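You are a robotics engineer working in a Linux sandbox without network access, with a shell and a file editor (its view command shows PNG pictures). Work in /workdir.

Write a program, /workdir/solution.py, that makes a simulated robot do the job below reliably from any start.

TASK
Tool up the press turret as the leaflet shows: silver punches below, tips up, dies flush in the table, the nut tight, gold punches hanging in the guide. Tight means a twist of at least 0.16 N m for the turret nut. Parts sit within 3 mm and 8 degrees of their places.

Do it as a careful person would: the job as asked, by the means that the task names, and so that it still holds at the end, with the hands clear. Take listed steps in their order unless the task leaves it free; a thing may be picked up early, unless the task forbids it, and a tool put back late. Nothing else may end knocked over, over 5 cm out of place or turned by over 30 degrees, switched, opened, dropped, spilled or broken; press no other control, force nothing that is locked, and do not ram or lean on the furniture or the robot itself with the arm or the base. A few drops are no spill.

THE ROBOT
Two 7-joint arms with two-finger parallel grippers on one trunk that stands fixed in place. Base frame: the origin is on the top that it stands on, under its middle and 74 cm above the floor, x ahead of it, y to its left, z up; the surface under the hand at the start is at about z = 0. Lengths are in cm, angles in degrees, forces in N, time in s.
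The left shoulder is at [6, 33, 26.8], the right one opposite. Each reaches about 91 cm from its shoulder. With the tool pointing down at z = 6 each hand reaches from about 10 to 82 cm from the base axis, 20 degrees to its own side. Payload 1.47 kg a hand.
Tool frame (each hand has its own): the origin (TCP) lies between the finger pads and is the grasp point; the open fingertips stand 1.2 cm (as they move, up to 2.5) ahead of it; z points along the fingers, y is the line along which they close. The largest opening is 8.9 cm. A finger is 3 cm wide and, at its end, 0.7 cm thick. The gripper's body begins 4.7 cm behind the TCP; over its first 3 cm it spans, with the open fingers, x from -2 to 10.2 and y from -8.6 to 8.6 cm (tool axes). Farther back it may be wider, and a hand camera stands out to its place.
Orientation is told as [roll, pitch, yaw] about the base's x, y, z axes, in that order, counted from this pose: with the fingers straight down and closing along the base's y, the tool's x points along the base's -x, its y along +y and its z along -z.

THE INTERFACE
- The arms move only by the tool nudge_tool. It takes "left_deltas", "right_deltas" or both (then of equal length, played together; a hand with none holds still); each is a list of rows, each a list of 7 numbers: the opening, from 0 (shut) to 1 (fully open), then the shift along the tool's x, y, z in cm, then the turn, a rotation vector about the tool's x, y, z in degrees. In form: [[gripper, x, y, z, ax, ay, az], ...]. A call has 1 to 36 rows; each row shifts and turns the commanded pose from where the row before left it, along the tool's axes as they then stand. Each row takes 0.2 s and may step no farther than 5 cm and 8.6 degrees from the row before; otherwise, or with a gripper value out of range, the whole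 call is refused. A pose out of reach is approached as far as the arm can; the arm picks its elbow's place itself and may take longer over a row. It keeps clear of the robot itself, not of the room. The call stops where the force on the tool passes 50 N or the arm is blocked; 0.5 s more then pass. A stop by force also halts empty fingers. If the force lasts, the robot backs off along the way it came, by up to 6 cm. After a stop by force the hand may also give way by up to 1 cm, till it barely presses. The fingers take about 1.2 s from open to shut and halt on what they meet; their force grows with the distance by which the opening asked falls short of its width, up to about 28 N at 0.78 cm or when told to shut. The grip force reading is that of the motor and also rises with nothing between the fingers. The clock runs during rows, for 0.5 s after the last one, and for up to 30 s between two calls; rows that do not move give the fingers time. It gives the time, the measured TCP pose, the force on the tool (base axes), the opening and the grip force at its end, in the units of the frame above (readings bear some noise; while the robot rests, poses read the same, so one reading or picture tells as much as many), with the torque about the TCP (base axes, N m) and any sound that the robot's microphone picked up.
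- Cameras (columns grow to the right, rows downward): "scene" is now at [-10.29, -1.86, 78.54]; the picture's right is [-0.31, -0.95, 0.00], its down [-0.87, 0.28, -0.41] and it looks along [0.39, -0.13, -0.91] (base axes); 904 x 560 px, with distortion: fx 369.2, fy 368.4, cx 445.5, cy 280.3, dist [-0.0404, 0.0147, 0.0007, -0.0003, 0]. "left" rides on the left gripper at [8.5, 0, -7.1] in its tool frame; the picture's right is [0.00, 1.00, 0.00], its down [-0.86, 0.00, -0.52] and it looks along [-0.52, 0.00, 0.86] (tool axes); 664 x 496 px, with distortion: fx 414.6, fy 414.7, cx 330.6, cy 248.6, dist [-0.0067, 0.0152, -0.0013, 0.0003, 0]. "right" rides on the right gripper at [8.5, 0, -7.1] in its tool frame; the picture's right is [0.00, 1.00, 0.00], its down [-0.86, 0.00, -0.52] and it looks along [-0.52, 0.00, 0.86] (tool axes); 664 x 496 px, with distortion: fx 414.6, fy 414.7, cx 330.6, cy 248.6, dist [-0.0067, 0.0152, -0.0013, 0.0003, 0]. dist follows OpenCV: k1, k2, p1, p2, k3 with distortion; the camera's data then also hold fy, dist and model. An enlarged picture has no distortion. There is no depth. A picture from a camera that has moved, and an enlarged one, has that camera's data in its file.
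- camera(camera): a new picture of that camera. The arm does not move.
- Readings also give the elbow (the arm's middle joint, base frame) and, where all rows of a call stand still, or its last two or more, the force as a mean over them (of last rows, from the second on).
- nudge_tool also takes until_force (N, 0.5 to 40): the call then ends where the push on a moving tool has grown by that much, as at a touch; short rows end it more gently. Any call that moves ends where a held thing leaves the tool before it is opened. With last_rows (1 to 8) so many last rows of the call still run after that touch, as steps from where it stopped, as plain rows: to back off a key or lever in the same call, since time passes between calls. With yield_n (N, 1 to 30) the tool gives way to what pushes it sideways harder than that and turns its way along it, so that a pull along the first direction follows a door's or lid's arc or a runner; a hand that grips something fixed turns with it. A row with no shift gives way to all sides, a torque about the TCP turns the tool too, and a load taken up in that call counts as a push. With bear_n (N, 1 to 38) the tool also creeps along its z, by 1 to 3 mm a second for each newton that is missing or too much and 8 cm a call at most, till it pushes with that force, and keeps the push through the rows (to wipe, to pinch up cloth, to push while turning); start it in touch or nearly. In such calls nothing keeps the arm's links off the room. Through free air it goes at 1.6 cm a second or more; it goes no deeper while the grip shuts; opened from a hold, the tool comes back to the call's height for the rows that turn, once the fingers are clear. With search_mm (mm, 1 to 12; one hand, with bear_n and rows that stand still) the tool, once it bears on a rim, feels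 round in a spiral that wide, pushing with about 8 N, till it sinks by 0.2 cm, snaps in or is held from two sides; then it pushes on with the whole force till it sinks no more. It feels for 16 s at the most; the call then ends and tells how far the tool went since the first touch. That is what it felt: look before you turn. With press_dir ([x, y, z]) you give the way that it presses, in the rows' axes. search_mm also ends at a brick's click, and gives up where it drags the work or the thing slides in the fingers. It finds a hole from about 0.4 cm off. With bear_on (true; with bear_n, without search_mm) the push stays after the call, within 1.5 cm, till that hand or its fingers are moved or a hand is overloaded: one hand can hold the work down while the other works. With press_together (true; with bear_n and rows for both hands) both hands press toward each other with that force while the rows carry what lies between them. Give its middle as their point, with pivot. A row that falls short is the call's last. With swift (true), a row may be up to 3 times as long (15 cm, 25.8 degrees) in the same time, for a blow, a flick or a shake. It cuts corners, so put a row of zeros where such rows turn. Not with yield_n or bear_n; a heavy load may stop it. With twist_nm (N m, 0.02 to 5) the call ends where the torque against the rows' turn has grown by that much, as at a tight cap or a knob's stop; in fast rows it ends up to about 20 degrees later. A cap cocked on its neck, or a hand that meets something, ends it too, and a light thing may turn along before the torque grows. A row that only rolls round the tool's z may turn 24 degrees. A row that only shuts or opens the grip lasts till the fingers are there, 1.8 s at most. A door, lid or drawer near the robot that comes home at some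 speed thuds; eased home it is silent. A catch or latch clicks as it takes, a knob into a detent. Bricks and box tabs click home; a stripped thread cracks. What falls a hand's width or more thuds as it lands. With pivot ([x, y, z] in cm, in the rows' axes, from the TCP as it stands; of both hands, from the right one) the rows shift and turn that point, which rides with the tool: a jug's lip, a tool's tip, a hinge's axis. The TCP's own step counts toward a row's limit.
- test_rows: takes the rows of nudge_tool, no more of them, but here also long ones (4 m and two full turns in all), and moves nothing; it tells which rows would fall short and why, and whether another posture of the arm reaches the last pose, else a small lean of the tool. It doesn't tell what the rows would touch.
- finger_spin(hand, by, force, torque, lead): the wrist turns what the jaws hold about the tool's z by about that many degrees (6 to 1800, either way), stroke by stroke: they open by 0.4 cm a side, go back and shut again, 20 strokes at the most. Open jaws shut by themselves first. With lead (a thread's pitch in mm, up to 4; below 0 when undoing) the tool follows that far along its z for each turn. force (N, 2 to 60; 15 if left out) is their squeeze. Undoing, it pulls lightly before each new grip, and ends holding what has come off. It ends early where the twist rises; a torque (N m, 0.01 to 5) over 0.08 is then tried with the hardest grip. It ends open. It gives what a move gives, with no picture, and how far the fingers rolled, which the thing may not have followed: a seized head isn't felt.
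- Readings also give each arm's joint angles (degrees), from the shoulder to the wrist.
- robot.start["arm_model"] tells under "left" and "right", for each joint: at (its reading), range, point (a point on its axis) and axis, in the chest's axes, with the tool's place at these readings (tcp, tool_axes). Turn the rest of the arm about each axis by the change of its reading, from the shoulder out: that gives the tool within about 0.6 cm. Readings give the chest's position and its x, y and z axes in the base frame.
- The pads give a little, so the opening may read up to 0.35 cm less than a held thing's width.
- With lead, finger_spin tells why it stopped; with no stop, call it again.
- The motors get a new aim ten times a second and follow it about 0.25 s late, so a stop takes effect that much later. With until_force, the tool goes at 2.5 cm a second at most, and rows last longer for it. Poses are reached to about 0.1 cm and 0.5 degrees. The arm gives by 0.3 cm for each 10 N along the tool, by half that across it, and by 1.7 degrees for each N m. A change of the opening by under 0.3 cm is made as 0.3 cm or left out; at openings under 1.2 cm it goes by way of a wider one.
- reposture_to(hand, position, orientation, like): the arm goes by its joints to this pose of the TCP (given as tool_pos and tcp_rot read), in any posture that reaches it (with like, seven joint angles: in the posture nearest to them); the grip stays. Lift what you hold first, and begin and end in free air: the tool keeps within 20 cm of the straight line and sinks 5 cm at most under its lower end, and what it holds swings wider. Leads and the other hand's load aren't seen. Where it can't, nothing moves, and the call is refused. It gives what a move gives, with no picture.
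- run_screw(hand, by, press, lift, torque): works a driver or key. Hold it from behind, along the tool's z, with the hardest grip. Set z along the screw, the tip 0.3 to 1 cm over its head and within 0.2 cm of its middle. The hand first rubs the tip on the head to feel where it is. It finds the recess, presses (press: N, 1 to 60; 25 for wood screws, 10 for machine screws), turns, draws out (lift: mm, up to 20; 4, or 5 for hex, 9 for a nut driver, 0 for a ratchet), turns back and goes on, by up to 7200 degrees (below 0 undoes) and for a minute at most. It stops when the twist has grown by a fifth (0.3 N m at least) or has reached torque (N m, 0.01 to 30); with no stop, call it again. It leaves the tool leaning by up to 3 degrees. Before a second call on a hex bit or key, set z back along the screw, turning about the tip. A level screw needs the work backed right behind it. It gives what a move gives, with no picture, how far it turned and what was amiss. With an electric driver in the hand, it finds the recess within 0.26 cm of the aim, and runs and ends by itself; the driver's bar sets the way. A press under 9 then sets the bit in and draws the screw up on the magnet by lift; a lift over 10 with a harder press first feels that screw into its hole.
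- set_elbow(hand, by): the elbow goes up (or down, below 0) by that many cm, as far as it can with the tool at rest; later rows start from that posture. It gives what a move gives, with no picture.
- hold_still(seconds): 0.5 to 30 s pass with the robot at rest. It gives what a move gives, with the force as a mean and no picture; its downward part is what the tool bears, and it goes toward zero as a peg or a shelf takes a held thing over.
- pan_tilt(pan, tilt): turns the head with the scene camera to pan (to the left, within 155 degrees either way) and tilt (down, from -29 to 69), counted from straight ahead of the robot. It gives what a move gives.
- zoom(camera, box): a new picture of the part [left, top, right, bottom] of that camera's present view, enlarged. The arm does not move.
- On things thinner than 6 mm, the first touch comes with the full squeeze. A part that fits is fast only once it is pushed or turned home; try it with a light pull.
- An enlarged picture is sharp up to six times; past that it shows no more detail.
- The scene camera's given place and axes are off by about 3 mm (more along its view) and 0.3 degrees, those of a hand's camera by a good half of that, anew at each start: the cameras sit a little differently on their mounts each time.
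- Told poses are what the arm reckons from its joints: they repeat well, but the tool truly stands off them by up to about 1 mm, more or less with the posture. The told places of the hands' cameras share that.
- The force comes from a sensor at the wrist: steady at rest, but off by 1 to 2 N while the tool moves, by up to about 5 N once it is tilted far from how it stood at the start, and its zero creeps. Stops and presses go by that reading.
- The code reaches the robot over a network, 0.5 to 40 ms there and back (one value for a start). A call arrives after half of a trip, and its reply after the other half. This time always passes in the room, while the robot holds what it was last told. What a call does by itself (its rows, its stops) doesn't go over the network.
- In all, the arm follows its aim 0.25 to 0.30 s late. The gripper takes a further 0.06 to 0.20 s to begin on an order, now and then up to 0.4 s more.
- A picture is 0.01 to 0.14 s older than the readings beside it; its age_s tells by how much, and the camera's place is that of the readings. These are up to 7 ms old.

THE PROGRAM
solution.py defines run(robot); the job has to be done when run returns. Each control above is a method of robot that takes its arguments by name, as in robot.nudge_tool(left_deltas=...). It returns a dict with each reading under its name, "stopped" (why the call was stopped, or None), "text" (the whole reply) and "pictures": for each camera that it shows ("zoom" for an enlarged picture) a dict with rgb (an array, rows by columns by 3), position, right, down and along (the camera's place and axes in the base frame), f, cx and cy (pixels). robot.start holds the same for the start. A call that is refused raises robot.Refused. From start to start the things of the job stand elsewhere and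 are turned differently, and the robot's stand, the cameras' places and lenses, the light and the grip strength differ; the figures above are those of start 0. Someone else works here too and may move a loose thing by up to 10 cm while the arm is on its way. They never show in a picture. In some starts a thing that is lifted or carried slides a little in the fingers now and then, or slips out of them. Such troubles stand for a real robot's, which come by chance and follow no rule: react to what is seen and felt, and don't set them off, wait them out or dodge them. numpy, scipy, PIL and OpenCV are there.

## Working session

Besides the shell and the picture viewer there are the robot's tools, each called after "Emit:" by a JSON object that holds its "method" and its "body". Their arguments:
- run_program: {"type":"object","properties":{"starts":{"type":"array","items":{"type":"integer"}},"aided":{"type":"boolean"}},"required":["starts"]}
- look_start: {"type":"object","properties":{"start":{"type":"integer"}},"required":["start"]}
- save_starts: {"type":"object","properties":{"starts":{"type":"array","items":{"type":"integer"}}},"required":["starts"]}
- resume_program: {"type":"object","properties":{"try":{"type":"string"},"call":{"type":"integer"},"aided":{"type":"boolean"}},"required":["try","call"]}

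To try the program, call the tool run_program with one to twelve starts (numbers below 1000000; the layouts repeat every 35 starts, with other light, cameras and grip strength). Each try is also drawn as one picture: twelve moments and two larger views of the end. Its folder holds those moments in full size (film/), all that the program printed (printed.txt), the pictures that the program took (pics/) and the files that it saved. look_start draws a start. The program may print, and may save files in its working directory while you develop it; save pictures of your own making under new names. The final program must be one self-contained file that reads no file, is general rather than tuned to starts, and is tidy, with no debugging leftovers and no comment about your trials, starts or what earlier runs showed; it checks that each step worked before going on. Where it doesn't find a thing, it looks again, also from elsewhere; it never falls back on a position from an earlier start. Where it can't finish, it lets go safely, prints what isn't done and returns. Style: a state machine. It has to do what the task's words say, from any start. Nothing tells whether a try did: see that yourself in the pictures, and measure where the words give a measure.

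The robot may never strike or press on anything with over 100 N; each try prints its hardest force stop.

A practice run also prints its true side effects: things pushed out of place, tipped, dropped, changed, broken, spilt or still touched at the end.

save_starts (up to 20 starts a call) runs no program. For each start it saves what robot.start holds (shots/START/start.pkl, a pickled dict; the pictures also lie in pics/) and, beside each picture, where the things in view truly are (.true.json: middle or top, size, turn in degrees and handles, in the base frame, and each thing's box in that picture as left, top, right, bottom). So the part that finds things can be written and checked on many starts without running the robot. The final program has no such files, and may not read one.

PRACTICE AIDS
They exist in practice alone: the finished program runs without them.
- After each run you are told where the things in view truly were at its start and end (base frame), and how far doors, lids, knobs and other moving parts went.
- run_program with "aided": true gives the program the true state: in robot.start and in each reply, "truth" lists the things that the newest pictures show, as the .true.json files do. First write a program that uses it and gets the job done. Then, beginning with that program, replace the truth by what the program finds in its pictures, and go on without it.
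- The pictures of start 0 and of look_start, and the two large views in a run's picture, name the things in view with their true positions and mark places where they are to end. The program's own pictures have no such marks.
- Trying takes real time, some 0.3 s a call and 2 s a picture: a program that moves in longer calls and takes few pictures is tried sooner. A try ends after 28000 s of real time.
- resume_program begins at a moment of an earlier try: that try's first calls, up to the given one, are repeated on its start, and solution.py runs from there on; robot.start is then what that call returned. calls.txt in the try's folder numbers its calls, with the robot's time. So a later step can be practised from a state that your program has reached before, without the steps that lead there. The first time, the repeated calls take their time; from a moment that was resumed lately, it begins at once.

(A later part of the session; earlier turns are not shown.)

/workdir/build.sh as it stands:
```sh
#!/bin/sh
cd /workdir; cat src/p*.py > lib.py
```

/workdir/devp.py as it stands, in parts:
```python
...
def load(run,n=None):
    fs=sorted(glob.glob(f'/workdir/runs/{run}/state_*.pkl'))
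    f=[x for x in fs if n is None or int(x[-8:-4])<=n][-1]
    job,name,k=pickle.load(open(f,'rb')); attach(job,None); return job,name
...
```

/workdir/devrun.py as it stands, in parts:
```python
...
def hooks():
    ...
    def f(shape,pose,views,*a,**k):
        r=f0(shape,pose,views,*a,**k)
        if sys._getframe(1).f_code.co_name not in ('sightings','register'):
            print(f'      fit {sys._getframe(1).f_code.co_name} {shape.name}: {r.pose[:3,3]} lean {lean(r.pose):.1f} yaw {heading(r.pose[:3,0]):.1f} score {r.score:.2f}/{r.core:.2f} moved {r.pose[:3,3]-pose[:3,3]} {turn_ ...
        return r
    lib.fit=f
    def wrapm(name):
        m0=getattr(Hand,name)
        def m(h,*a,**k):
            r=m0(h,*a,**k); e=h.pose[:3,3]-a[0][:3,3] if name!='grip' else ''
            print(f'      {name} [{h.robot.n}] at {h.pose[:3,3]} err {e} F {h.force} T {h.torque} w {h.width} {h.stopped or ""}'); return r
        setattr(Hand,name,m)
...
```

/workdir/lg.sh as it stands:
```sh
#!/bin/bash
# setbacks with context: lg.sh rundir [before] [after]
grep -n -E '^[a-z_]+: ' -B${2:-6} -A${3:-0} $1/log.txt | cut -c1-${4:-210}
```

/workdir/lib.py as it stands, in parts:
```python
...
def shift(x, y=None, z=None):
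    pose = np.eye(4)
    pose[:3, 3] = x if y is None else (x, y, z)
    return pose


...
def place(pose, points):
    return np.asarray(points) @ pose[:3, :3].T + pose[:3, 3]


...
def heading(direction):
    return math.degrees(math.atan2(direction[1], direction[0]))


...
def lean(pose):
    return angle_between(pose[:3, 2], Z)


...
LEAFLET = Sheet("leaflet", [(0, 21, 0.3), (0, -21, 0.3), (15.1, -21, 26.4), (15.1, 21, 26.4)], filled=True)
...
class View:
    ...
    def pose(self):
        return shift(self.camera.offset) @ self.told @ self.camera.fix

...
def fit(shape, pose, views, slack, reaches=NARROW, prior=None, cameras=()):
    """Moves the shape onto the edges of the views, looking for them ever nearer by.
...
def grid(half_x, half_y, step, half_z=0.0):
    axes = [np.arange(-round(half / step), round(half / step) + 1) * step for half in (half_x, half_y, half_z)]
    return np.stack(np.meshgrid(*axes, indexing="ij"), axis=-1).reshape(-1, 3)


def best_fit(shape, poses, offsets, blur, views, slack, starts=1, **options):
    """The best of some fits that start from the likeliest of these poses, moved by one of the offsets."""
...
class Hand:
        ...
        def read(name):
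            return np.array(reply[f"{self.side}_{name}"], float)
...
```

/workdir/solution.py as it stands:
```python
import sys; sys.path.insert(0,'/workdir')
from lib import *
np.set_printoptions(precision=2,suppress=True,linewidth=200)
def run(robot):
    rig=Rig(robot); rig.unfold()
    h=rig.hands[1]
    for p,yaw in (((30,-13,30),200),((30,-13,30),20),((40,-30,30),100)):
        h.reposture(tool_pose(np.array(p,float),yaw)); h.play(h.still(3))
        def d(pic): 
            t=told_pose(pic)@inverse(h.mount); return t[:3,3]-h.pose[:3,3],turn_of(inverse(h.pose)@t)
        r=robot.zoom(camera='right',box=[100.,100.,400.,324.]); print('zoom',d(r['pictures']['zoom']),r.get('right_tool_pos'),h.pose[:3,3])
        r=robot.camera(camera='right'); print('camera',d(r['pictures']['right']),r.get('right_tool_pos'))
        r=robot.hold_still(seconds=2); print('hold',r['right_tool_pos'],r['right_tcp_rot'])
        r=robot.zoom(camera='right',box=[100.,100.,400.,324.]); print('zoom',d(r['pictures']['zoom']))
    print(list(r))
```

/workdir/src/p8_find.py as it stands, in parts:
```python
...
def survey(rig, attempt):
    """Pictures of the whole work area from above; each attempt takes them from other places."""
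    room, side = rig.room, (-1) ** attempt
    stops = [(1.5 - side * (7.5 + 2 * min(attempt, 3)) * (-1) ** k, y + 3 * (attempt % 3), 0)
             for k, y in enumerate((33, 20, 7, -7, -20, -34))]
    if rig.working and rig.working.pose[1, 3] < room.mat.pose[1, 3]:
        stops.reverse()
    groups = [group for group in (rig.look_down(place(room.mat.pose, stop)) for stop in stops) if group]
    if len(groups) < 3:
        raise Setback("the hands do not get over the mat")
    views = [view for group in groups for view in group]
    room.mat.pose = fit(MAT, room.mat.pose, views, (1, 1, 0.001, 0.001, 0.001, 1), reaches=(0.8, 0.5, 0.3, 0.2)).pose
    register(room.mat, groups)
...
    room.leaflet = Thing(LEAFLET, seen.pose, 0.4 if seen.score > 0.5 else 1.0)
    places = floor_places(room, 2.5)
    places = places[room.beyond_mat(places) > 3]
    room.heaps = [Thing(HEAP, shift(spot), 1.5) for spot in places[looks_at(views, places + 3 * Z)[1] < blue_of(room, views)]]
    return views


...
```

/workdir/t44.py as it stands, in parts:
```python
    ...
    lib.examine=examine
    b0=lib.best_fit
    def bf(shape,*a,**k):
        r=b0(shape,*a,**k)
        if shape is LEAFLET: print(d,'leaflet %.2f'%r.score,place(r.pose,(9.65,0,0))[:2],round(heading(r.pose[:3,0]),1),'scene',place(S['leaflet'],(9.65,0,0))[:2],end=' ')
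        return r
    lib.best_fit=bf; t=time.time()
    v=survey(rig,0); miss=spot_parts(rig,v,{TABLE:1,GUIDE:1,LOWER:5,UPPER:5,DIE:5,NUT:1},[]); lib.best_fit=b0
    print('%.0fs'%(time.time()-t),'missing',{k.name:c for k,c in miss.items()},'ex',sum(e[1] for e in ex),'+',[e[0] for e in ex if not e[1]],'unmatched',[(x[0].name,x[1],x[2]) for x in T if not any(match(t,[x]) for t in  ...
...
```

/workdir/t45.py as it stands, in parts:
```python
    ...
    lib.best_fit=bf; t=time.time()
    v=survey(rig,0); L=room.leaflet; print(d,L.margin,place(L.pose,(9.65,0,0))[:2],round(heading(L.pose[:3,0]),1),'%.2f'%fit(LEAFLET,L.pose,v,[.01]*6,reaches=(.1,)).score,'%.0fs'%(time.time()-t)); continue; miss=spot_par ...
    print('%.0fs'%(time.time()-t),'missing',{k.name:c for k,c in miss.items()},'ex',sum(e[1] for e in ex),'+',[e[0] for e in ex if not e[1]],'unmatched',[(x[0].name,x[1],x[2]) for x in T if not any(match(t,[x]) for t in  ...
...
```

```bash
cd /workdir && python3 - <<'E'
def sub(f,a,b,n=1):
    s=open('src/'+f).read(); assert s.count(a)==1,(f,a,s.count(a)); open('src/'+f,'w').write(s.replace(a,b))
sub('p8_find.py','''    seen = best_fit(LEAFLET, [room.leaflet.pose], grid(1.5, 1.5, 0.15), 0.15, views, (0.5, 0.5, 0.01, 0.01, 0.01, 1), starts=6,
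                    reaches=(0.3, 0.2, 0.15, 0.1))
''','''    seen = max((fit(LEAFLET, shift(offset) @ room.leaflet.pose, views, (0.7, 0.7, 0.01, 0.01, 0.01, 1), reaches=(0.5, 0.3, 0.2, 0.1))
                for offset in grid(0.8, 0.8, 0.8)), key=lambda seen: seen.score)
''')
s=open('t44.py').read()
s=s.replace("    v=survey(rig,0); miss","    v=survey(rig,0); L=room.leaflet; print(d,L.margin,place(L.pose,(9.65,0,0))[:2],round(heading(L.pose[:3,0]),1),'%.2f'%fit(LEAFLET,L.pose,v,[.01]*6,reaches=(.1,)).score,'%.0fs'%(time.time()-t)); continue; miss")
open('t45.py','w').write(s)
E
./build.sh; (timeout 570 python3 t45.py 0 4 5 11 12 13 > tmp/a.txt 2>&1 &); timeout 570 python3 t45.py 14 15 22 24 28 33 > tmp/b.txt 2>&1; sleep 8; cat tmp/a.txt tmp/b.txt | cut -c1-330
```

```text
0 0.4 [ 57.54 -15.99] 2.3 0.92 1s
4 0.4 [ 58.27 -18.05] 0.9 0.93 1s
5 0.4 [ 58.51 -13.04] 0.8 0.89 1s
11 0.4 [ 58.64 -13.23] -0.0 0.76 1s
12 0.4 [ 58.22 -13.04] 0.0 0.94 1s
13 0.4 [58.09 13.71] -1.7 0.93 1s
14 0.4 [ 57.24 -15.82] 2.9 0.90 1s
15 0.4 [ 58.06 -11.33] -0.2 0.91 1s
22 0.4 [ 58.39 -18.22] -1.5 0.93 1s
24 0.4 [ 56.74 -17.56] 1.2 0.90 1s
28 0.4 [58.38 16.89] -0.1 0.92 1s
33 0.4 [57.15 -9.87] 4.9 0.94 1s
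```

```bash
cd /workdir && printf "import sys; sys.path.insert(0,'/workdir')\nfrom devrun import *\ndef run(robot): drive(robot)\n" > solution.py && python3 - <<'E'
s=open('/workdir/devrun.py').read()
s=s.replace("if sys._getframe(1).f_code.co_name not in ('sightings','register'):","if sys._getframe(1).f_code.co_name not in ('sightings','register','<genexpr>','best_fit'):")
s=s.replace("    def wrapm(name):","""    b0=lib.best_fit
    def bf(shape,*a,**k):
        r=b0(shape,*a,**k); print(f'      best {sys._getframe(1).f_code.co_name} {shape.name}: {r.pose[:3,3]} lean {lean(r.pose):.1f} score {r.score:.2f}/{r.core:.2f}'); return r
    lib.best_fit=bf
    def wrapm(name):""")
open('/workdir/devrun.py','w').write(s)
E
python3 t20.py 0 | cut -c1-150 | tail -4
```

```text
upper punch [ 25.09 -24.67   4.25] lean 0 left e 2.0 grip [-0.    0.    8.17] slant 0 drop 0.27 seat e 0.8 [ 1.15 -3.55 -3.8 ] yaw 123 t 0.7
upper punch [ 20.8  -25.04   4.24] lean 0 left e 1.7 grip [-0.65  0.    8.22] slant 15 drop 0.52 seat e 0.8 [ 1.15  3.55 -3.8 ] yaw 93 t 1.3
upper punch [ 28.47 -40.93   4.26] lean 0 left e 1.9 grip [-0.65  0.    8.22] slant 15 drop 0.52 seat e 0.7 [-3.02 -2.19 -3.8 ] yaw -124 t 1.0
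upper punch [ 19.06 -36.27   4.2 ] lean 0 left e 2.4 grip [-1.26  0.    7.73] slant 30 drop 1.12 seat e 0.5 [-3.02  2.19 -3.8 ] yaw 161 t 1.2
```

Emit:
{"method": "run_program", "body": {"starts": [35,47,50,63,48,36], "aided": true}}

```text
start 35: the program ran to its end; ended at 1125 s after 563 calls; force stops 0; side effects: none; picture: runs/025_start35/film.png
truly, at the start (base frame, cm): die table middle [39.3, -22.8, 4.4], turned 17.0 degrees; punch guide middle [37.1, -38.9, 2.6], turned 101.0 degrees; lower punch middle [33.9, -7.7, 4.2], turned -122.0 degrees; turret die middle [22.1, 7.2, 1.7], turned -91.0 degrees; lower punch middle [25.8, 2.7, 4.2], turned 146.0 degrees; turret die middle [41.7, -4.9, 1.7], turned -114.0 degrees; upper punch middle [27.3, -30.2, 4.2], turned -99.0 degrees; lower punch middle [41.0, 1.1, 4.2], turned 87.0 degrees; turret die middle [38.3, 5.6, 1.7], turned -100.0 degrees; upper punch middle [25.3, -24.0, 4.2], turned 151.0 degrees; lower punch middle [24.8, 13.5, 4.2], turned 150.0 degrees; turret die middle [35.0, 9.9, 1.7], turned 101.0 degrees; upper punch middle [28.9, -25.4, 4.2], turned 79.0 degrees; lower punch middle [8.3, 21.3, 3.4], turned -80.0 degrees; turret die middle [44.0, 14.7, 1.3], turned -81.0 degrees; turret nut middle [45.1, -12.8, 1.5], turned -98.0 degrees
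truly, at the end (base frame, cm): die table middle [25.5, -13.0, 10.2], turned -18.0 degrees; punch guide middle [25.6, -13.0, 15.6], turned 126.0 degrees; turret die middle [27.7, -10.0, 8.7], turned -34.0 degrees; upper punch middle [27.8, -10.0, 13.4], turned 160.0 degrees; turret die middle [29.1, -14.1, 8.7], turned -86.0 degrees; upper punch middle [22.1, -14.2, 13.4], turned 18.0 degrees; lower punch middle [22.0, -14.1, 5.8], turned -41.0 degrees; turret die middle [25.6, -16.6, 8.7], turned -90.0 degrees; upper punch middle [25.6, -16.8, 13.4], turned 136.0 degrees; turret die middle [23.4, -10.0, 8.7], turned -58.0 degrees; upper punch middle [23.4, -9.9, 13.4], turned 36.0 degrees; turret die middle [22.1, -14.1, 8.7], turned 120.0 degrees; upper punch middle [29.1, -14.2, 13.4], turned 82.0 degrees; turret nut middle [25.5, -13.0, 18.3], turned -128.0 degrees
left: {} setbacks 1.0 real 1851

start 47: the program ran to its end; ended at 998 s after 501 calls; force stops 0; side effects: none; picture: runs/025_start47/film.png
truly, at the start (base frame, cm): die table middle [39.7, -23.0, 4.4], turned -32.0 degrees; punch guide middle [37.4, -40.2, 2.6], turned -90.0 degrees; lower punch middle [34.1, -3.6, 4.2], turned 180.0 degrees; turret die middle [45.1, 5.3, 1.2], turned -92.0 degrees; upper punch middle [32.2, 2.9, 4.2], turned -98.0 degrees; lower punch middle [22.8, -23.6, 4.2], turned -153.0 degrees; turret die middle [41.6, 18.0, 1.7], turned 153.0 degrees; upper punch middle [22.0, -31.1, 4.2], turned 138.0 degrees; lower punch middle [34.4, 6.6, 4.2], turned -159.0 degrees; turret die middle [24.6, 7.6, 1.7], turned -152.0 degrees; upper punch middle [25.8, -34.6, 4.2], turned 158.0 degrees; lower punch middle [19.8, 11.4, 4.2], turned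 -172.0 degrees; turret die middle [37.5, 1.9, 1.7], turned -90.0 degrees; lower punch middle [29.0, 20.4, 4.2], turned 174.0 degrees; turret die middle [24.6, 13.9, 1.7], turned 127.0 degrees; turret nut middle [42.4, -10.6, 1.7], turned 126.0 degrees
truly, at the end (base frame, cm): die table middle [25.5, -13.0, 10.2], turned -18.0 degrees; punch guide middle [25.5, -13.0, 15.6], turned -18.0 degrees; lower punch middle [27.6, -10.0, 5.8], turned -66.0 degrees; turret die middle [29.0, -14.1, 8.7], turned -148.0 degrees; upper punch middle [22.0, -14.1, 13.4], turned -100.0 degrees; lower punch middle [23.3, -10.0, 5.8], turned -33.0 degrees; turret die middle [23.3, -10.0, 8.7], turned -63.0 degrees; upper punch middle [25.5, -16.7, 13.4], turned 65.0 degrees; lower punch middle [25.5, -16.7, 5.8], turned 75.0 degrees; turret die middle [25.5, -16.7, 8.7], turned 125.0 degrees; upper punch middle [23.4, -9.9, 13.4], turned 177.0 degrees; turret die middle [22.0, -14.1, 8.7], turned 95.0 degrees; upper punch middle [27.7, -9.9, 13.4], turned 174.0 degrees; lower punch middle [22.0, -14.2, 5.8], turned 45.0 degrees; turret die middle [27.6, -9.9, 8.7], turned 179.0 degrees; upper punch middle [29.1, -14.1, 13.4], turned -120.0 degrees
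left: {} setbacks 0.5 real 1572

start 50: the program ran to its end; ended at 2000 s after 1088 calls; force stops 0; side effects: none; picture: runs/025_start50/film.png
truly, at the start (base frame, cm): die table middle [37.4, -26.5, 4.4], turned -90.0 degrees; punch guide middle [37.4, -40.2, 2.6], turned -90.0 degrees; lower punch middle [25.6, -0.5, 4.2], turned 38.0 degrees; turret die middle [45.3, -3.3, 1.2], turned -92.0 degrees; lower punch middle [19.4, -4.0, 4.2], turned -47.0 degrees; turret die middle [36.2, 7.0, 1.7], turned -97.0 degrees; upper punch middle [34.7, -17.0, 4.2], turned 61.0 degrees; lower punch middle [30.4, 4.3, 4.2], turned 30.0 degrees; turret die middle [35.7, 16.1, 1.7], turned 6.0 degrees; upper punch middle [26.3, -32.0, 4.2], turned 174.0 degrees; lower punch middle [39.9, 20.4, 4.2], turned 22.0 degrees; turret die middle [23.5, 6.5, 1.7], turned -72.0 degrees; upper punch middle [20.6, -30.0, 4.2], turned 176.0 degrees; lower punch middle [27.9, 27.9, 3.4], turned 97.0 degrees; turret die middle [41.2, -7.5, 1.7], turned -1.0 degrees; turret nut middle [41.3, -14.0, 1.7], turned -180.0 degrees
truly, at the end (base frame, cm): die table middle [25.5, -13.0, 10.2], turned -90.0 degrees; punch guide middle [25.5, -13.0, 15.6], turned -18.0 degrees; lower punch middle [25.5, -16.7, 5.8], turned -63.0 degrees; turret die middle [29.0, -14.1, 8.7], turned -176.0 degrees; upper punch middle [27.7, -10.0, 13.4], turned -116.0 degrees; turret die middle [22.0, -14.1, 8.7], turned -107.0 degrees; upper punch middle [21.9, -14.2, 13.4], turned 129.0 degrees; lower punch middle [27.7, -10.1, 5.8], turned 48.0 degrees; turret die middle [25.5, -16.7, 8.7], turned 64.0 degrees; upper punch middle [23.4, -10.0, 13.4], turned -150.0 degrees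; lower punch middle [22.0, -14.1, 5.8], turned 164.0 degrees; turret die middle [27.7, -10.0, 8.7], turned -3.0 degrees; upper punch middle [25.5, -16.8, 13.4], turned 75.0 degrees; lower punch middle [29.0, -14.1, 5.8], turned -46.0 degrees; turret die middle [23.4, -10.0, 8.7], turned -142.0 degrees; upper punch middle [29.1, -14.2, 13.4], turned 89.0 degrees
left: {} setbacks 6.5 real 2888

start 63: the program ran to its end; ended at 1164 s after 559 calls; force stops 0; side effects: none; picture: runs/025_start63/film.png
truly, at the start (base frame, cm): die table middle [40.2, 5.7, 4.4], turned 146.0 degrees; punch guide middle [37.9, -16.4, 2.6], turned 179.0 degrees; lower punch middle [33.5, 29.5, 4.2], turned -78.0 degrees; turret die middle [45.1, 19.2, 1.2], turned -93.0 degrees; upper punch middle [19.5, 3.8, 4.2], turned 177.0 degrees; lower punch middle [36.0, 23.9, 4.2], turned -92.0 degrees; turret die middle [37.0, 34.7, 1.7], turned 48.0 degrees; upper punch middle [31.9, -8.8, 4.2], turned 97.0 degrees; lower punch middle [46.3, 32.5, 1.5], turned 55.0 degrees; turret die middle [41.5, 46.6, 1.7], turned -84.0 degrees; upper punch middle [24.2, 4.2, 4.2], turned -73.0 degrees; turret die middle [35.8, 43.2, 1.7], turned 25.0 degrees; upper punch middle [23.5, -0.5, 4.2], turned -78.0 degrees; upper punch middle [25.6, -11.2, 4.2], turned -93.0 degrees; turret nut middle [37.0, 18.2, 1.7], turned 34.0 degrees; turret leaflet middle [58.5, 17.0, 13.3], turned -90.0 degrees
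truly, at the end (base frame, cm): die table middle [25.5, 17.0, 10.2], turned 126.0 degrees; punch guide middle [25.5, 17.0, 15.6], turned 53.0 degrees; turret die middle [29.0, 15.8, 8.7], turned -73.0 degrees; upper punch middle [27.8, 20.0, 13.4], turned 126.0 degrees; lower punch middle [22.0, 15.8, 5.8], turned 122.0 degrees; turret die middle [25.6, 13.3, 8.7], turned -104.0 degrees; upper punch middle [21.9, 15.9, 13.4], turned 101.0 degrees; lower punch middle [29.0, 15.8, 5.8], turned -179.0 degrees; turret die middle [23.4, 20.0, 8.7], turned 120.0 degrees; upper punch middle [25.4, 13.3, 13.4], turned -14.0 degrees; turret die middle [22.0, 15.8, 8.7], turned -118.0 degrees; upper punch middle [23.4, 20.1, 13.4], turned 155.0 degrees; turret die middle [27.7, 20.0, 8.7], turned 136.0 degrees; upper punch middle [29.0, 15.8, 13.4], turned 65.0 degrees; turret nut middle [25.5, 17.0, 18.3], turned -22.0 degrees; film roll middle [15.0, -70.0, 17.0], turned 180.0 degrees
left: {} setbacks 0.75 real 1753

start 48: the program ran to its end; ended at 1967 s after 1023 calls; force stops 0; side effects: none; picture: runs/025_start48/film.png
truly, at the start (base frame, cm): die table middle [37.4, 3.5, 4.4], turned -90.0 degrees; punch guide middle [37.4, -10.2, 2.6], turned -90.0 degrees; lower punch middle [19.6, 0.5, 4.2], turned -97.0 degrees; turret die middle [41.9, 30.5, 1.7], turned -55.0 degrees; upper punch middle [35.5, 24.2, 4.2], turned 172.0 degrees; lower punch middle [27.1, 24.9, 4.2], turned 174.0 degrees; turret die middle [45.4, 35.6, 1.2], turned -93.0 degrees; upper punch middle [24.9, 4.9, 4.2], turned -4.0 degrees; lower punch middle [35.6, 33.6, 4.2], turned -36.0 degrees; upper punch middle [25.3, -3.3, 4.2], turned -157.0 degrees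; lower punch middle [39.1, 25.3, 4.2], turned -101.0 degrees; turret die middle [45.4, 43.5, 1.2], turned 87.0 degrees; upper punch middle [28.8, -8.5, 4.2], turned -90.0 degrees; upper punch middle [25.0, -20.3, 0.8], turned -23.0 degrees; turret nut middle [40.0, 14.5, 1.7], turned -35.0 degrees; turret leaflet middle [58.2, 13.8, 13.3], turned -92.0 degrees
truly, at the end (base frame, cm): die table middle [25.6, 17.0, 10.2], turned -90.0 degrees; punch guide middle [25.5, 17.0, 15.6], turned -90.0 degrees; turret die middle [22.1, 15.9, 8.7], turned -61.0 degrees; upper punch middle [25.6, 13.3, 13.4], turned -137.0 degrees; lower punch middle [29.0, 15.9, 5.8], turned 117.0 degrees; turret die middle [29.1, 15.9, 8.7], turned 102.0 degrees; upper punch middle [22.0, 15.8, 13.4], turned -32.0 degrees; lower punch middle [25.5, 13.3, 5.8], turned -75.0 degrees; turret die middle [25.5, 13.3, 8.7], turned 106.0 degrees; upper punch middle [23.4, 20.0, 13.4], turned -62.0 degrees; lower punch middle [23.3, 20.0, 5.8], turned -3.0 degrees; turret die middle [27.7, 20.0, 8.7], turned -70.0 degrees; upper punch middle [27.7, 20.1, 13.4], turned -111.0 degrees; turret die middle [23.4, 20.0, 8.7], turned -163.0 degrees; upper punch middle [29.1, 15.9, 13.4], turned -148.0 degrees; turret nut middle [25.5, 17.0, 18.3], turned -65.0 degrees
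left: {} setbacks 5.75 real 2827

start 36: the program ran to its end; ended at 1123 s after 576 calls; force stops 0; side effects: none; picture: runs/025_start36/film.png
truly, at the start (base frame, cm): die table middle [37.4, -26.5, 4.4], turned -90.0 degrees; punch guide middle [37.4, -40.2, 2.6], turned -90.0 degrees; lower punch middle [34.4, -9.1, 4.2], turned 5.0 degrees; turret die middle [43.8, -13.7, 1.4], turned -59.0 degrees; upper punch middle [25.2, -24.7, 4.2], turned 155.0 degrees; lower punch middle [33.7, -1.6, 4.2], turned -142.0 degrees; turret die middle [25.5, 6.0, 1.7], turned -38.0 degrees; lower punch middle [31.4, 5.3, 4.2], turned 76.0 degrees; turret die middle [19.0, 12.2, 1.7], turned -175.0 degrees; upper punch middle [20.9, -25.1, 4.2], turned 171.0 degrees; lower punch middle [36.9, 12.8, 4.2], turned -109.0 degrees; turret die middle [41.7, -3.7, 1.7], turned -11.0 degrees; upper punch middle [34.0, -17.0, 4.2], turned 89.0 degrees; lower punch middle [20.9, 18.5, 4.2], turned 63.0 degrees; turret die middle [43.9, -8.4, 1.4], turned -25.0 degrees; upper punch middle [28.6, -41.0, 4.2], turned 14.0 degrees
truly, at the end (base frame, cm): die table middle [25.5, -13.0, 10.2], turned -89.0 degrees; punch guide middle [25.5, -13.0, 15.6], turned -90.0 degrees; turret die middle [29.0, -14.1, 8.7], turned 117.0 degrees; upper punch middle [23.3, -10.0, 13.4], turned 47.0 degrees; turret die middle [25.5, -16.7, 8.7], turned 14.0 degrees; upper punch middle [29.1, -14.1, 13.4], turned 55.0 degrees; lower punch middle [25.5, -16.7, 5.8], turned -43.0 degrees; turret die middle [23.4, -10.0, 8.7], turned -40.0 degrees; upper punch middle [25.5, -16.7, 13.4], turned 138.0 degrees; lower punch middle [22.0, -14.1, 5.8], turned 17.0 degrees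; turret die middle [22.0, -14.1, 8.7], turned -106.0 degrees; upper punch middle [22.0, -14.1, 13.4], turned 129.0 degrees; lower punch middle [29.0, -14.1, 5.8], turned 86.0 degrees; turret die middle [27.6, -10.0, 8.7], turned -168.0 degrees; upper punch middle [27.7, -10.0, 13.4], turned 67.0 degrees; turret nut middle [25.5, -13.0, 18.3], turned -44.0 degrees
left: {} setbacks 1.0 real 1742
```

```bash
cd /workdir; cp -r src bak/src_06; for s in 35 47 50 63 48 36; do echo "--- $s"; grep -n -E '^[a-z_]+: ' runs/025_start$s/log.txt | uniq -c -f1 | cut -c1-150; done; ./lg.sh runs/025_start50 7 0 170 | grep -v 'fit '
```

```text
--- 35
--- 47
--- 50
      1 106:carry: the left hand did not get through: stopped in row 8 (left hand): the held thing left the tool; the commanded pose is now the measur
      1 508:take: the fingers missed the nut
      1 647:take: the right hand did not get through: stopped in row 2 (right hand): the arm was blocked (forearm on something outside); the commanded
      1 661:take: the fingers met something on their way to the upper punch
--- 63
--- 48
--- 36
99-      best sight lower punch: [27.9  27.79 -0.  ] lean 0.0 score 0.74/0.79
100-== [205] t=348 real=489 take  left
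101-      feel [207] at [28.67 27.23  5.6 ] err [ 0.04 -0.02 -0.01] F [ 0.5 -0.2  0.6] T [ 0.    0.01 -0.02] w 3.35 
102-      settle [207] at [28.67 27.23  5.6 ] err [ 0.04 -0.02 -0.01] F [ 0.5 -0.2  0.6] T [ 0.    0.01 -0.02] w 3.35 
103-      grip [208] at [28.68 27.23  5.6 ] err  F [ 0.6 -0.1  0.1] T [0.01 0.05 0.  ] w 1.36 
104-== [209] t=355 real=495 carry lower punch left
105-   [211] nudge_tool: ['stopped in row 8 (left hand): the held thing left the tool; the commanded pose is now the measured one']
106:carry: the left hand did not get through: stopped in row 8 (left hand): the held thing left the tool; the commanded pose is now the measured one
--
501-== [711] t=1277 real=1782 sight  right
502-      best sight nut: [ 29.02 -50.78   1.99] lean 90.9 score 0.39/0.14
503-== [712] t=1277 real=1783 take  right
504-      feel [714] at [ 25.91 -50.88   3.4 ] err [-0.   -0.08  0.06] F [-1.1 -1.1  3.9] T [-0.09 -0.17  0.  ] w 5.2 
505-      settle [716] at [ 25.93 -50.85   3.39] err [ 0.02 -0.05  0.05] F [-1.7 -2.9  7.7] T [-0.22 -0.22 -0.05] w 5.24 
506-      grip [717] at [ 25.85 -50.73   3.08] err  F [-0.7 -0.5  0.1] T [ 0.05 -0.11  0.01] w 0.0 
507-      grip [718] at [ 25.88 -50.71   3.1 ] err  F [-0.5 -0.5 -0.1] T [ 0.05 -0.11  0.02] w 5.24 
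508:take: the fingers missed the nut
--
640-     plan upper punch [ 28.25 -51.15   0.71] right yaw -83 lean 56 3.9 None
641-== [884] t=1691 real=2485 approach  left
642-== [888] t=1704 real=2495 sight  right
643-      best sight upper punch: [ 27.93 -47.82   0.41] lean 86.4 score 0.59/0.47
644-== [889] t=1704 real=2496 take  right
645-      feel [891] at [ 29.26 -55.51   3.39] err [ 0.42 -0.14  0.64] F [-1.3  0.6 -0.3] T [ 0.03 -0.17 -0.13] w 3.83 
646-   [892] nudge_tool: ['stopped in row 2 (right hand): the arm was blocked (forearm on something outside); the commanded pose is now the measured one']
647:take: the right hand did not get through: stopped in row 2 (right hand): the arm was blocked (forearm on something outside); the commanded pose is now the measured on
--
654-     plan upper punch [ 28.23 -51.15   0.74] right yaw -83 lean 56 3.9 None
655-== [939] t=1749 real=2554 approach  right
656-== [941] t=1757 real=2560 sight  right
657-      best sight upper punch: [ 27.93 -47.83   0.44] lean 86.3 score 0.62/0.53
658-== [942] t=1757 real=2561 take  right
659-   [944] nudge_tool: ['stopped in row 11 (right hand): the arm was blocked (forearm on something outside); the commanded pose is now the measured one']
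660-      feel [944] at [ 29.24 -55.65   4.33] err [ 0.41 -0.28  1.54] F [-1.7  0.6 -0.4] T [ 0.04 -0.21 -0.17] w 3.93 stopped in row 11 (right hand): the arm was blocked
661:take: the fingers met something on their way to the upper punch
```

```bash
cd /workdir && grep -n -E "examine|^     (nut|upper)|search|plan nut" runs/025_start50/log.txt | sed -n '1,60p' | cut -c1-130 | grep -v "upper punch .* lean [012]$"; grep -l "film" shots/*/pics/*.true.json | head; python3 - <<'E'
import json,glob,collections
c=collections.defaultdict(set)
for f in glob.glob('/workdir/shots/*/pics/*.true.json')+glob.glob('/workdir/start0/pics/*.true.json'):
    t=json.load(open(f)); t=t if isinstance(t,list) else t.get('things',t)
    for x in t:
        if not any(w in x['name'] for w in ('punch','die','nut','leaflet')): c[x['name']].add((f.split('/')[3],tuple(x.get('centre',())),tuple(x.get('size',()))))
for k,v in c.items(): print(k,sorted(v)[:6])
E
```

```text
24:== [45] t=66 real=56 search  left
28:      examine [ 27.76 -50.56   0.79] -> None
29:      examine [45.22 -3.38  1.23] -> ('die', array([45.24, -3.37,  1.21]), 90)
30:      examine [ 27.22 -47.95   3.58] -> None
32:      examine [ 27.78 -50.53   0.84] -> ('upper punch', array([ 27.76, -50.46,   0.74]), 86)
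47:     nut [ 41.29 -14.08   1.76] lean 1
50:     upper punch [ 27.76 -50.46   0.74] lean 86
109:== [213] t=360 real=506 search  left
112:      examine [ 27.82 -50.5    0.85] -> ('nut', array([ 27.53, -50.78,   1.76]), 88)
113:      examine [17.99  6.66  1.24] -> ('lower punch', array([18.05,  6.59,  1.41]), 90)
114:      examine [ 21.38 -37.73   4.2 ] -> None
119:     nut [ 27.53 -50.78   1.76] lean 88
192:      examine [20.94 -1.05  1.59] -> ('lower punch', array([20.95, -0.93,  1.42]), 94)
210:      examine [20.94 -1.05  1.59] -> ('lower punch', array([21.63, -1.02,  1.46]), 92)
227:      examine [20.94 -1.05  1.59] -> ('lower punch', array([21.56, -0.77,  1.4 ]), 94)
244:      examine [20.94 -1.05  1.59] -> ('lower punch', array([21.76, -1.12,  1.37]), 94)
261:      examine [20.94 -1.05  1.59] -> ('lower punch', array([21.85, -0.53,  1.45]), 94)
278:      examine [20.94 -1.05  1.59] -> ('lower punch', array([19.6 , -1.67,  3.97]), 24)
284:      examine [19.6  -1.67  3.97] -> ('lower punch', array([21.64, -0.77,  1.49]), 93)
429:      examine [38.94 -1.05  2.  ] -> ('die', array([38.99, -0.99,  1.9 ]), 90)
447:      examine [38.94  1.95  2.09] -> ('die', array([38.83,  1.84,  1.63]), 0)
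493:     plan nut [ 27.53 -50.78   1.76] right yaw 179 lean 13 5.2 [0, 10.0, 20]
497:      examine [ 27.53 -50.78   1.76] -> ('nut', array([ 27.86, -51.22,   1.97]), 91)
499:     plan nut [ 27.86 -51.22   1.97] right yaw -179 lean 31 5.2 [0, 10.0, 20]
510:== [719] t=1288 real=1794 search  right
512:      examine [ 21.14 -36.4    4.19] -> ('upper punch', array([ 21.2 , -36.36,   4.19]), 1)
513:      examine [ 34.66 -17.12   4.24] -> ('upper punch', array([ 34.67, -17.02,   4.14]), 1)
515:      examine [ 28.2  -51.2    0.84] -> ('upper punch', array([ 28.25, -51.15,   0.71]), 86)
520:     nut [ 41.28 -14.07   1.8 ] lean 0
521:     upper punch [ 28.25 -51.15   0.71] lean 86
523:     plan nut [ 41.28 -14.07   1.8 ] right yaw -119 lean 0 5.2 None
649:== [893] t=1711 real=2503 search  right
651:      examine [ 28.49 -51.36   0.05] -> ('upper punch', array([ 28.23, -51.15,   0.74]), 86)
652:     upper punch [ 28.23 -51.15   0.74] lean 86
663:== [945] t=1763 real=2567 search  right
665:      examine [ 28.23 -51.23   0.8 ] -> ('upper punch', array([ 28.24, -51.15,   0.72]), 86)
666:     upper punch [ 28.24 -51.15   0.72] lean 86
684:      examine [38.99 -1.09  1.59] -> ('upper punch', array([39.06, -1.17,  1.59]), 87)
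701:      examine [38.99 -1.09  1.59] -> ('upper punch', array([38.94, -1.11,  1.62]), 87)
work t-shirt [('12', (54.2, -51.7, 4.4), ()), ('29', (54.2, -51.7, 4.4), ())]
```

View /workdir/runs/025_start50/film.png

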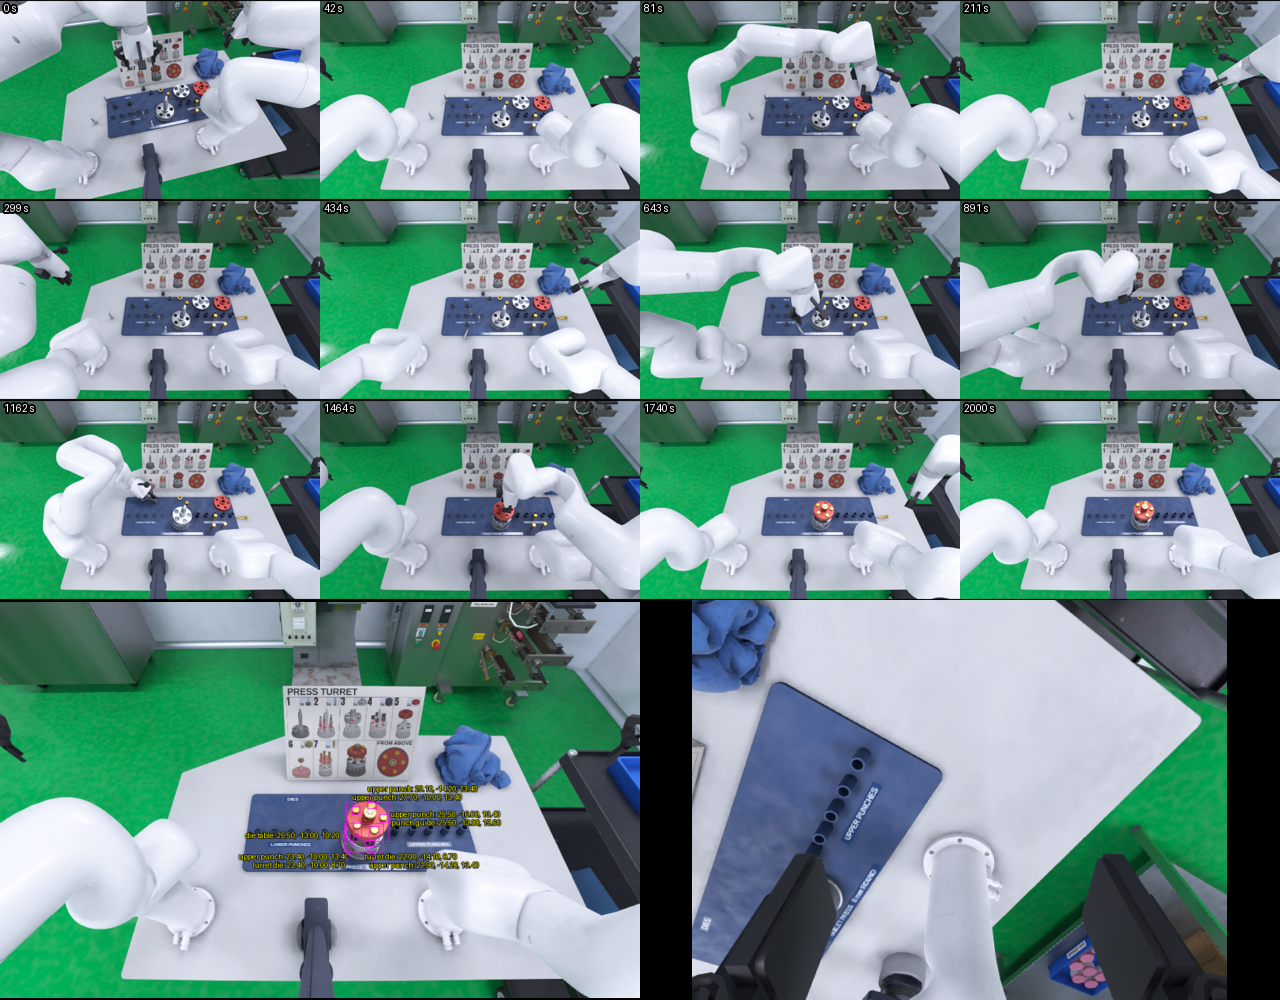

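```bash
cd /workdir && sed -n '178,300p' runs/025_start50/log.txt | grep -v -E "^      (settle|grip|feel|TRUTH|fit in|best sight)|stopped in row .* the force|approach|sight|take" | cut -c1-200 | head -50; echo; grep -E "plan |examine|test:" runs/025_start48/log.txt | uniq -c | cut -c1-170 | sed -n '18,75p'
```

```text
== [357] t=622 real=896 set_aside lower punch left
      best in_fingers lower punch: [13.87  8.18  2.47] lean 89.7 score 0.45/0.40
      examine [20.94 -1.05  1.59] -> ('lower punch', array([20.95, -0.93,  1.42]), 94)
== [373] t=650 real=927 choose  left
     plan lower punch [20.95 -0.93  1.42] left yaw -150 lean 4 3.4 [94]
== [380] t=664 real=944 set_aside lower punch left
      best in_fingers lower punch: [17.5  -3.09  2.99] lean 97.9 score 0.57/0.63
      examine [20.94 -1.05  1.59] -> ('lower punch', array([21.63, -1.02,  1.46]), 92)
== [396] t=691 real=979 choose  left
     plan lower punch [21.63 -1.02  1.46] left yaw 180 lean 2 3.4 [94]
== [403] t=719 real=1016 set_aside lower punch left
      best in_fingers lower punch: [17.45 -0.94  2.84] lean 99.5 score 0.51/0.42
      examine [20.94 -1.05  1.59] -> ('lower punch', array([21.56, -0.77,  1.4 ]), 94)
== [419] t=747 real=1055 choose  left
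     plan lower punch [21.56 -0.77  1.4 ] left yaw -150 lean 4 3.4 [94]
== [426] t=762 real=1074 set_aside lower punch left
      best in_fingers lower punch: [17.98 -2.93  2.9 ] lean 98.2 score 0.58/0.63
      examine [20.94 -1.05  1.59] -> ('lower punch', array([21.76, -1.12,  1.37]), 94)
== [442] t=789 real=1111 choose  left
     plan lower punch [21.76 -1.12  1.37] left yaw 180 lean 4 3.4 [94]
== [449] t=811 real=1145 set_aside lower punch left
      best in_fingers lower punch: [17.43 -1.06  2.86] lean 100.5 score 0.50/0.47
      examine [20.94 -1.05  1.59] -> ('lower punch', array([21.85, -0.53,  1.45]), 94)
== [465] t=839 real=1182 choose  left
     plan lower punch [21.85 -0.53  1.45] left yaw -150 lean 4 3.4 [94]
== [472] t=855 real=1205 set_aside lower punch left
      best in_fingers lower punch: [18.21 -2.6   2.87] lean 97.5 score 0.59/0.65
      examine [20.94 -1.05  1.59] -> ('lower punch', array([19.6 , -1.67,  3.97]), 24)
== [488] t=884 real=1248 choose  left
     plan lower punch [19.6  -1.67  3.97] left yaw -39 lean 1 3.4 None
      examine [19.6  -1.67  3.97] -> ('lower punch', array([21.64, -0.77,  1.49]), 93)
== [502] t=914 real=1283 choose  left
     plan lower punch [21.64 -0.77  1.49] left yaw -1 lean 61 2.5 None
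== [511] t=939 real=1308 carry lower punch left
== [514] t=948 real=1320 line_up lower punch left
      best in_fingers lower punch: [ 28.62 -13.95   6.2 ] lean 3.9 score 0.49/0.43
      fit line_up hub: [ 25.46 -13.02   0.92] lean 0.0 yaw -90.1 score 0.44/0.00 moved [-0.01  0.01  0.12] [-0.01 -0.02 -0.15]
== [515] t=948 real=1322 insert lower punch left

      1    [179] test: right hand would fall short: row 11, 12, 13, 14, 15, 16, 17, 18, 19, 20, 21, 22, 23, 24, 25, 26, 27, 28, 29, 30, 31 (row 11: the arm would meet the
      1    [180] test: right hand would fall short: row 11, 12, 13, 14, 15, 16, 17, 18, 19, 20, 21, 22, 23, 24 (row 11: the arm would meet the other arm; short by 0.9 cm 
      1    [189] test: right hand would fall short: row 20, 21 (row 20: the arm would meet the other arm; short by 3.9 cm and 0.0 degrees; no clear posture reaches the la
      1    [190] test: right hand would fall short: row 21, 22 (row 21: the arm would meet the other arm; short by 11.3 cm and 1.0 degrees; no clear posture reaches the l
      1      plan lower punch [18.48 61.44  3.43] left yaw -159 lean 25 3.4 None
      1      plan lower punch [27.15 24.91  4.27] left yaw -137 lean 25 2.5 None
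      1      plan die table [37.46  3.52  4.43] left yaw 148 lean 9 5.3 None
      1      plan die [41.96 30.51  1.73] right yaw 24 lean 5 4.4 None
      1      plan die [20.65 38.1   1.76] right yaw -159 lean 0 4.4 None
      1      plan die [20.65 38.1   1.76] right yaw 156 lean 15 4.4 None
      1      plan die [45.41 35.67  1.12] left yaw -3 lean 1 4.4 [90]
      1       examine [39.06  5.01  2.  ] -> ('die', array([39.12,  4.91,  1.95]), 89)
      1      plan die [45.38 43.53  1.18] left yaw 177 lean 0 4.4 [0, 12.5, 25]
      1       examine [39.04 35.01  2.09] -> ('die', array([38.94, 35.62,  1.63]), 0)
      1      plan die [38.94 35.62  1.63] left yaw -128 lean 6 4.4 None
      1      plan die [39.12  4.91  1.95] left yaw 91 lean 1 4.4 [0, 12.5, 25]
      1       examine [39.04 35.01  2.09] -> ('die', array([39.08, 34.61,  1.64]), 0)
      1      plan die [39.08 34.61  1.64] left yaw -156 lean 6 4.4 None
      1      plan punch guide [ 37.46 -10.18   2.67] left yaw 77 lean 0 5.3 None
      1      plan nut [40.05 14.51  1.79] left yaw 123 lean 0 5.2 None
      1      plan upper punch [24.99  4.96  4.25] left yaw 49 lean 1 3.9 None
      1      plan upper punch [25.39 -3.3   4.29] left yaw 26 lean 0 3.9 None
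      1      plan upper punch [35.55 24.21  4.25] left yaw -136 lean 0 3.9 None
      1      plan upper punch [28.89 -8.39  4.15] left yaw -106 lean 1 3.9 None
      1      plan upper punch [ 25.01 -20.33   0.8 ] right yaw -109 lean 57 3.9 None
      1      plan upper punch [ 25.01 -20.33   0.8 ] left yaw 71 lean 3 3.9 [86]
      1       examine [39.06 -0.99  1.59] -> ('upper punch', array([39.15, -1.11,  1.49]), 86)
      1      plan upper punch [39.15 -1.11  1.49] left yaw -150 lean 4 3.9 [86]
      1       examine [39.06 -0.99  1.59] -> ('upper punch', array([39.14, -1.06,  1.48]), 86)
      1      plan upper punch [39.14 -1.06  1.48] left yaw -150 lean 4 3.9 [86]
      1       examine [39.06 -0.99  1.59] -> ('upper punch', array([39.17, -1.03,  1.45]), 86)
      1      plan upper punch [39.17 -1.03  1.45] left yaw -150 lean 4 3.9 [86]
      1       examine [39.06 -0.99  1.59] -> ('upper punch', array([39.12, -1.06,  1.45]), 86)
      1      plan upper punch [39.12 -1.06  1.45] left yaw -150 lean 4 3.9 [86]
      1       examine [39.06 -0.99  1.59] -> ('upper punch', array([39.19, -1.01,  1.38]), 86)
      1      plan upper punch [39.19 -1.01  1.38] left yaw -150 lean 4 3.9 [86]
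      1       examine [39.06 -0.99  1.59] -> ('upper punch', array([39.08, -0.94,  1.37]), 86)
      1      plan upper punch [39.08 -0.94  1.37] left yaw -150 lean 4 3.9 [86]
      1       examine [39.06 -0.99  1.59] -> ('upper punch', array([39.16, -1.05,  1.4 ]), 86)
      1      plan upper punch [39.16 -1.05  1.4 ] left yaw -150 lean 4 3.9 [86]
      1       examine [39.06 -0.99  1.59] -> ('upper punch', array([39.11, -1.03,  1.38]), 86)
      1      plan upper punch [39.11 -1.03  1.38] left yaw -150 lean 4 3.9 [86]
      1       examine [39.06 -0.99  1.59] -> ('upper punch', array([39.06, -0.96,  1.39]), 86)
      1      plan upper punch [39.06 -0.96  1.39] left yaw -150 lean 4 3.9 [86]
      1       examine [39.06 -0.99  1.59] -> ('upper punch', array([39.18, -1.07,  1.47]), 86)
      1      plan upper punch [39.18 -1.07  1.47] left yaw -150 lean 4 3.9 [86]
      1       examine [39.06 -0.99  1.59] -> ('upper punch', array([39.09, -1.06,  1.48]), 86)
      1      plan upper punch [39.09 -1.06  1.48] left yaw -150 lean 4 3.9 [86]
      1       examine [39.06 -0.99  1.59] -> ('upper punch', array([39.04, -1.  ,  1.43]), 86)
      1      plan upper punch [39.04 -1.    1.43] left yaw -150 lean 4 3.9 [86]
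      1       examine [39.06 -0.99  1.59] -> ('upper punch', array([39.15, -1.  ,  1.44]), 86)
      1      plan upper punch [39.15 -1.    1.44] left yaw -150 lean 4 3.9 [86]
      1       examine [39.06 -0.99  1.59] -> ('upper punch', array([39.11, -1.08,  1.43]), 86)
      1      plan upper punch [39.11 -1.08  1.43] left yaw -150 lean 4 3.9 [86]
      1       examine [39.06 -0.99  1.59] -> ('upper punch', array([39.12, -1.05,  1.5 ]), 86)
      1      plan upper punch [39.12 -1.05  1.5 ] left yaw -120 lean 4 3.9 [86]
      1       examine [39.06 -0.99  1.59] -> ('upper punch', array([39.12, -0.96,  1.47]), 86)
      1      plan upper punch [39.12 -0.96  1.47] left yaw -120 lean 4 3.9 [86]
```

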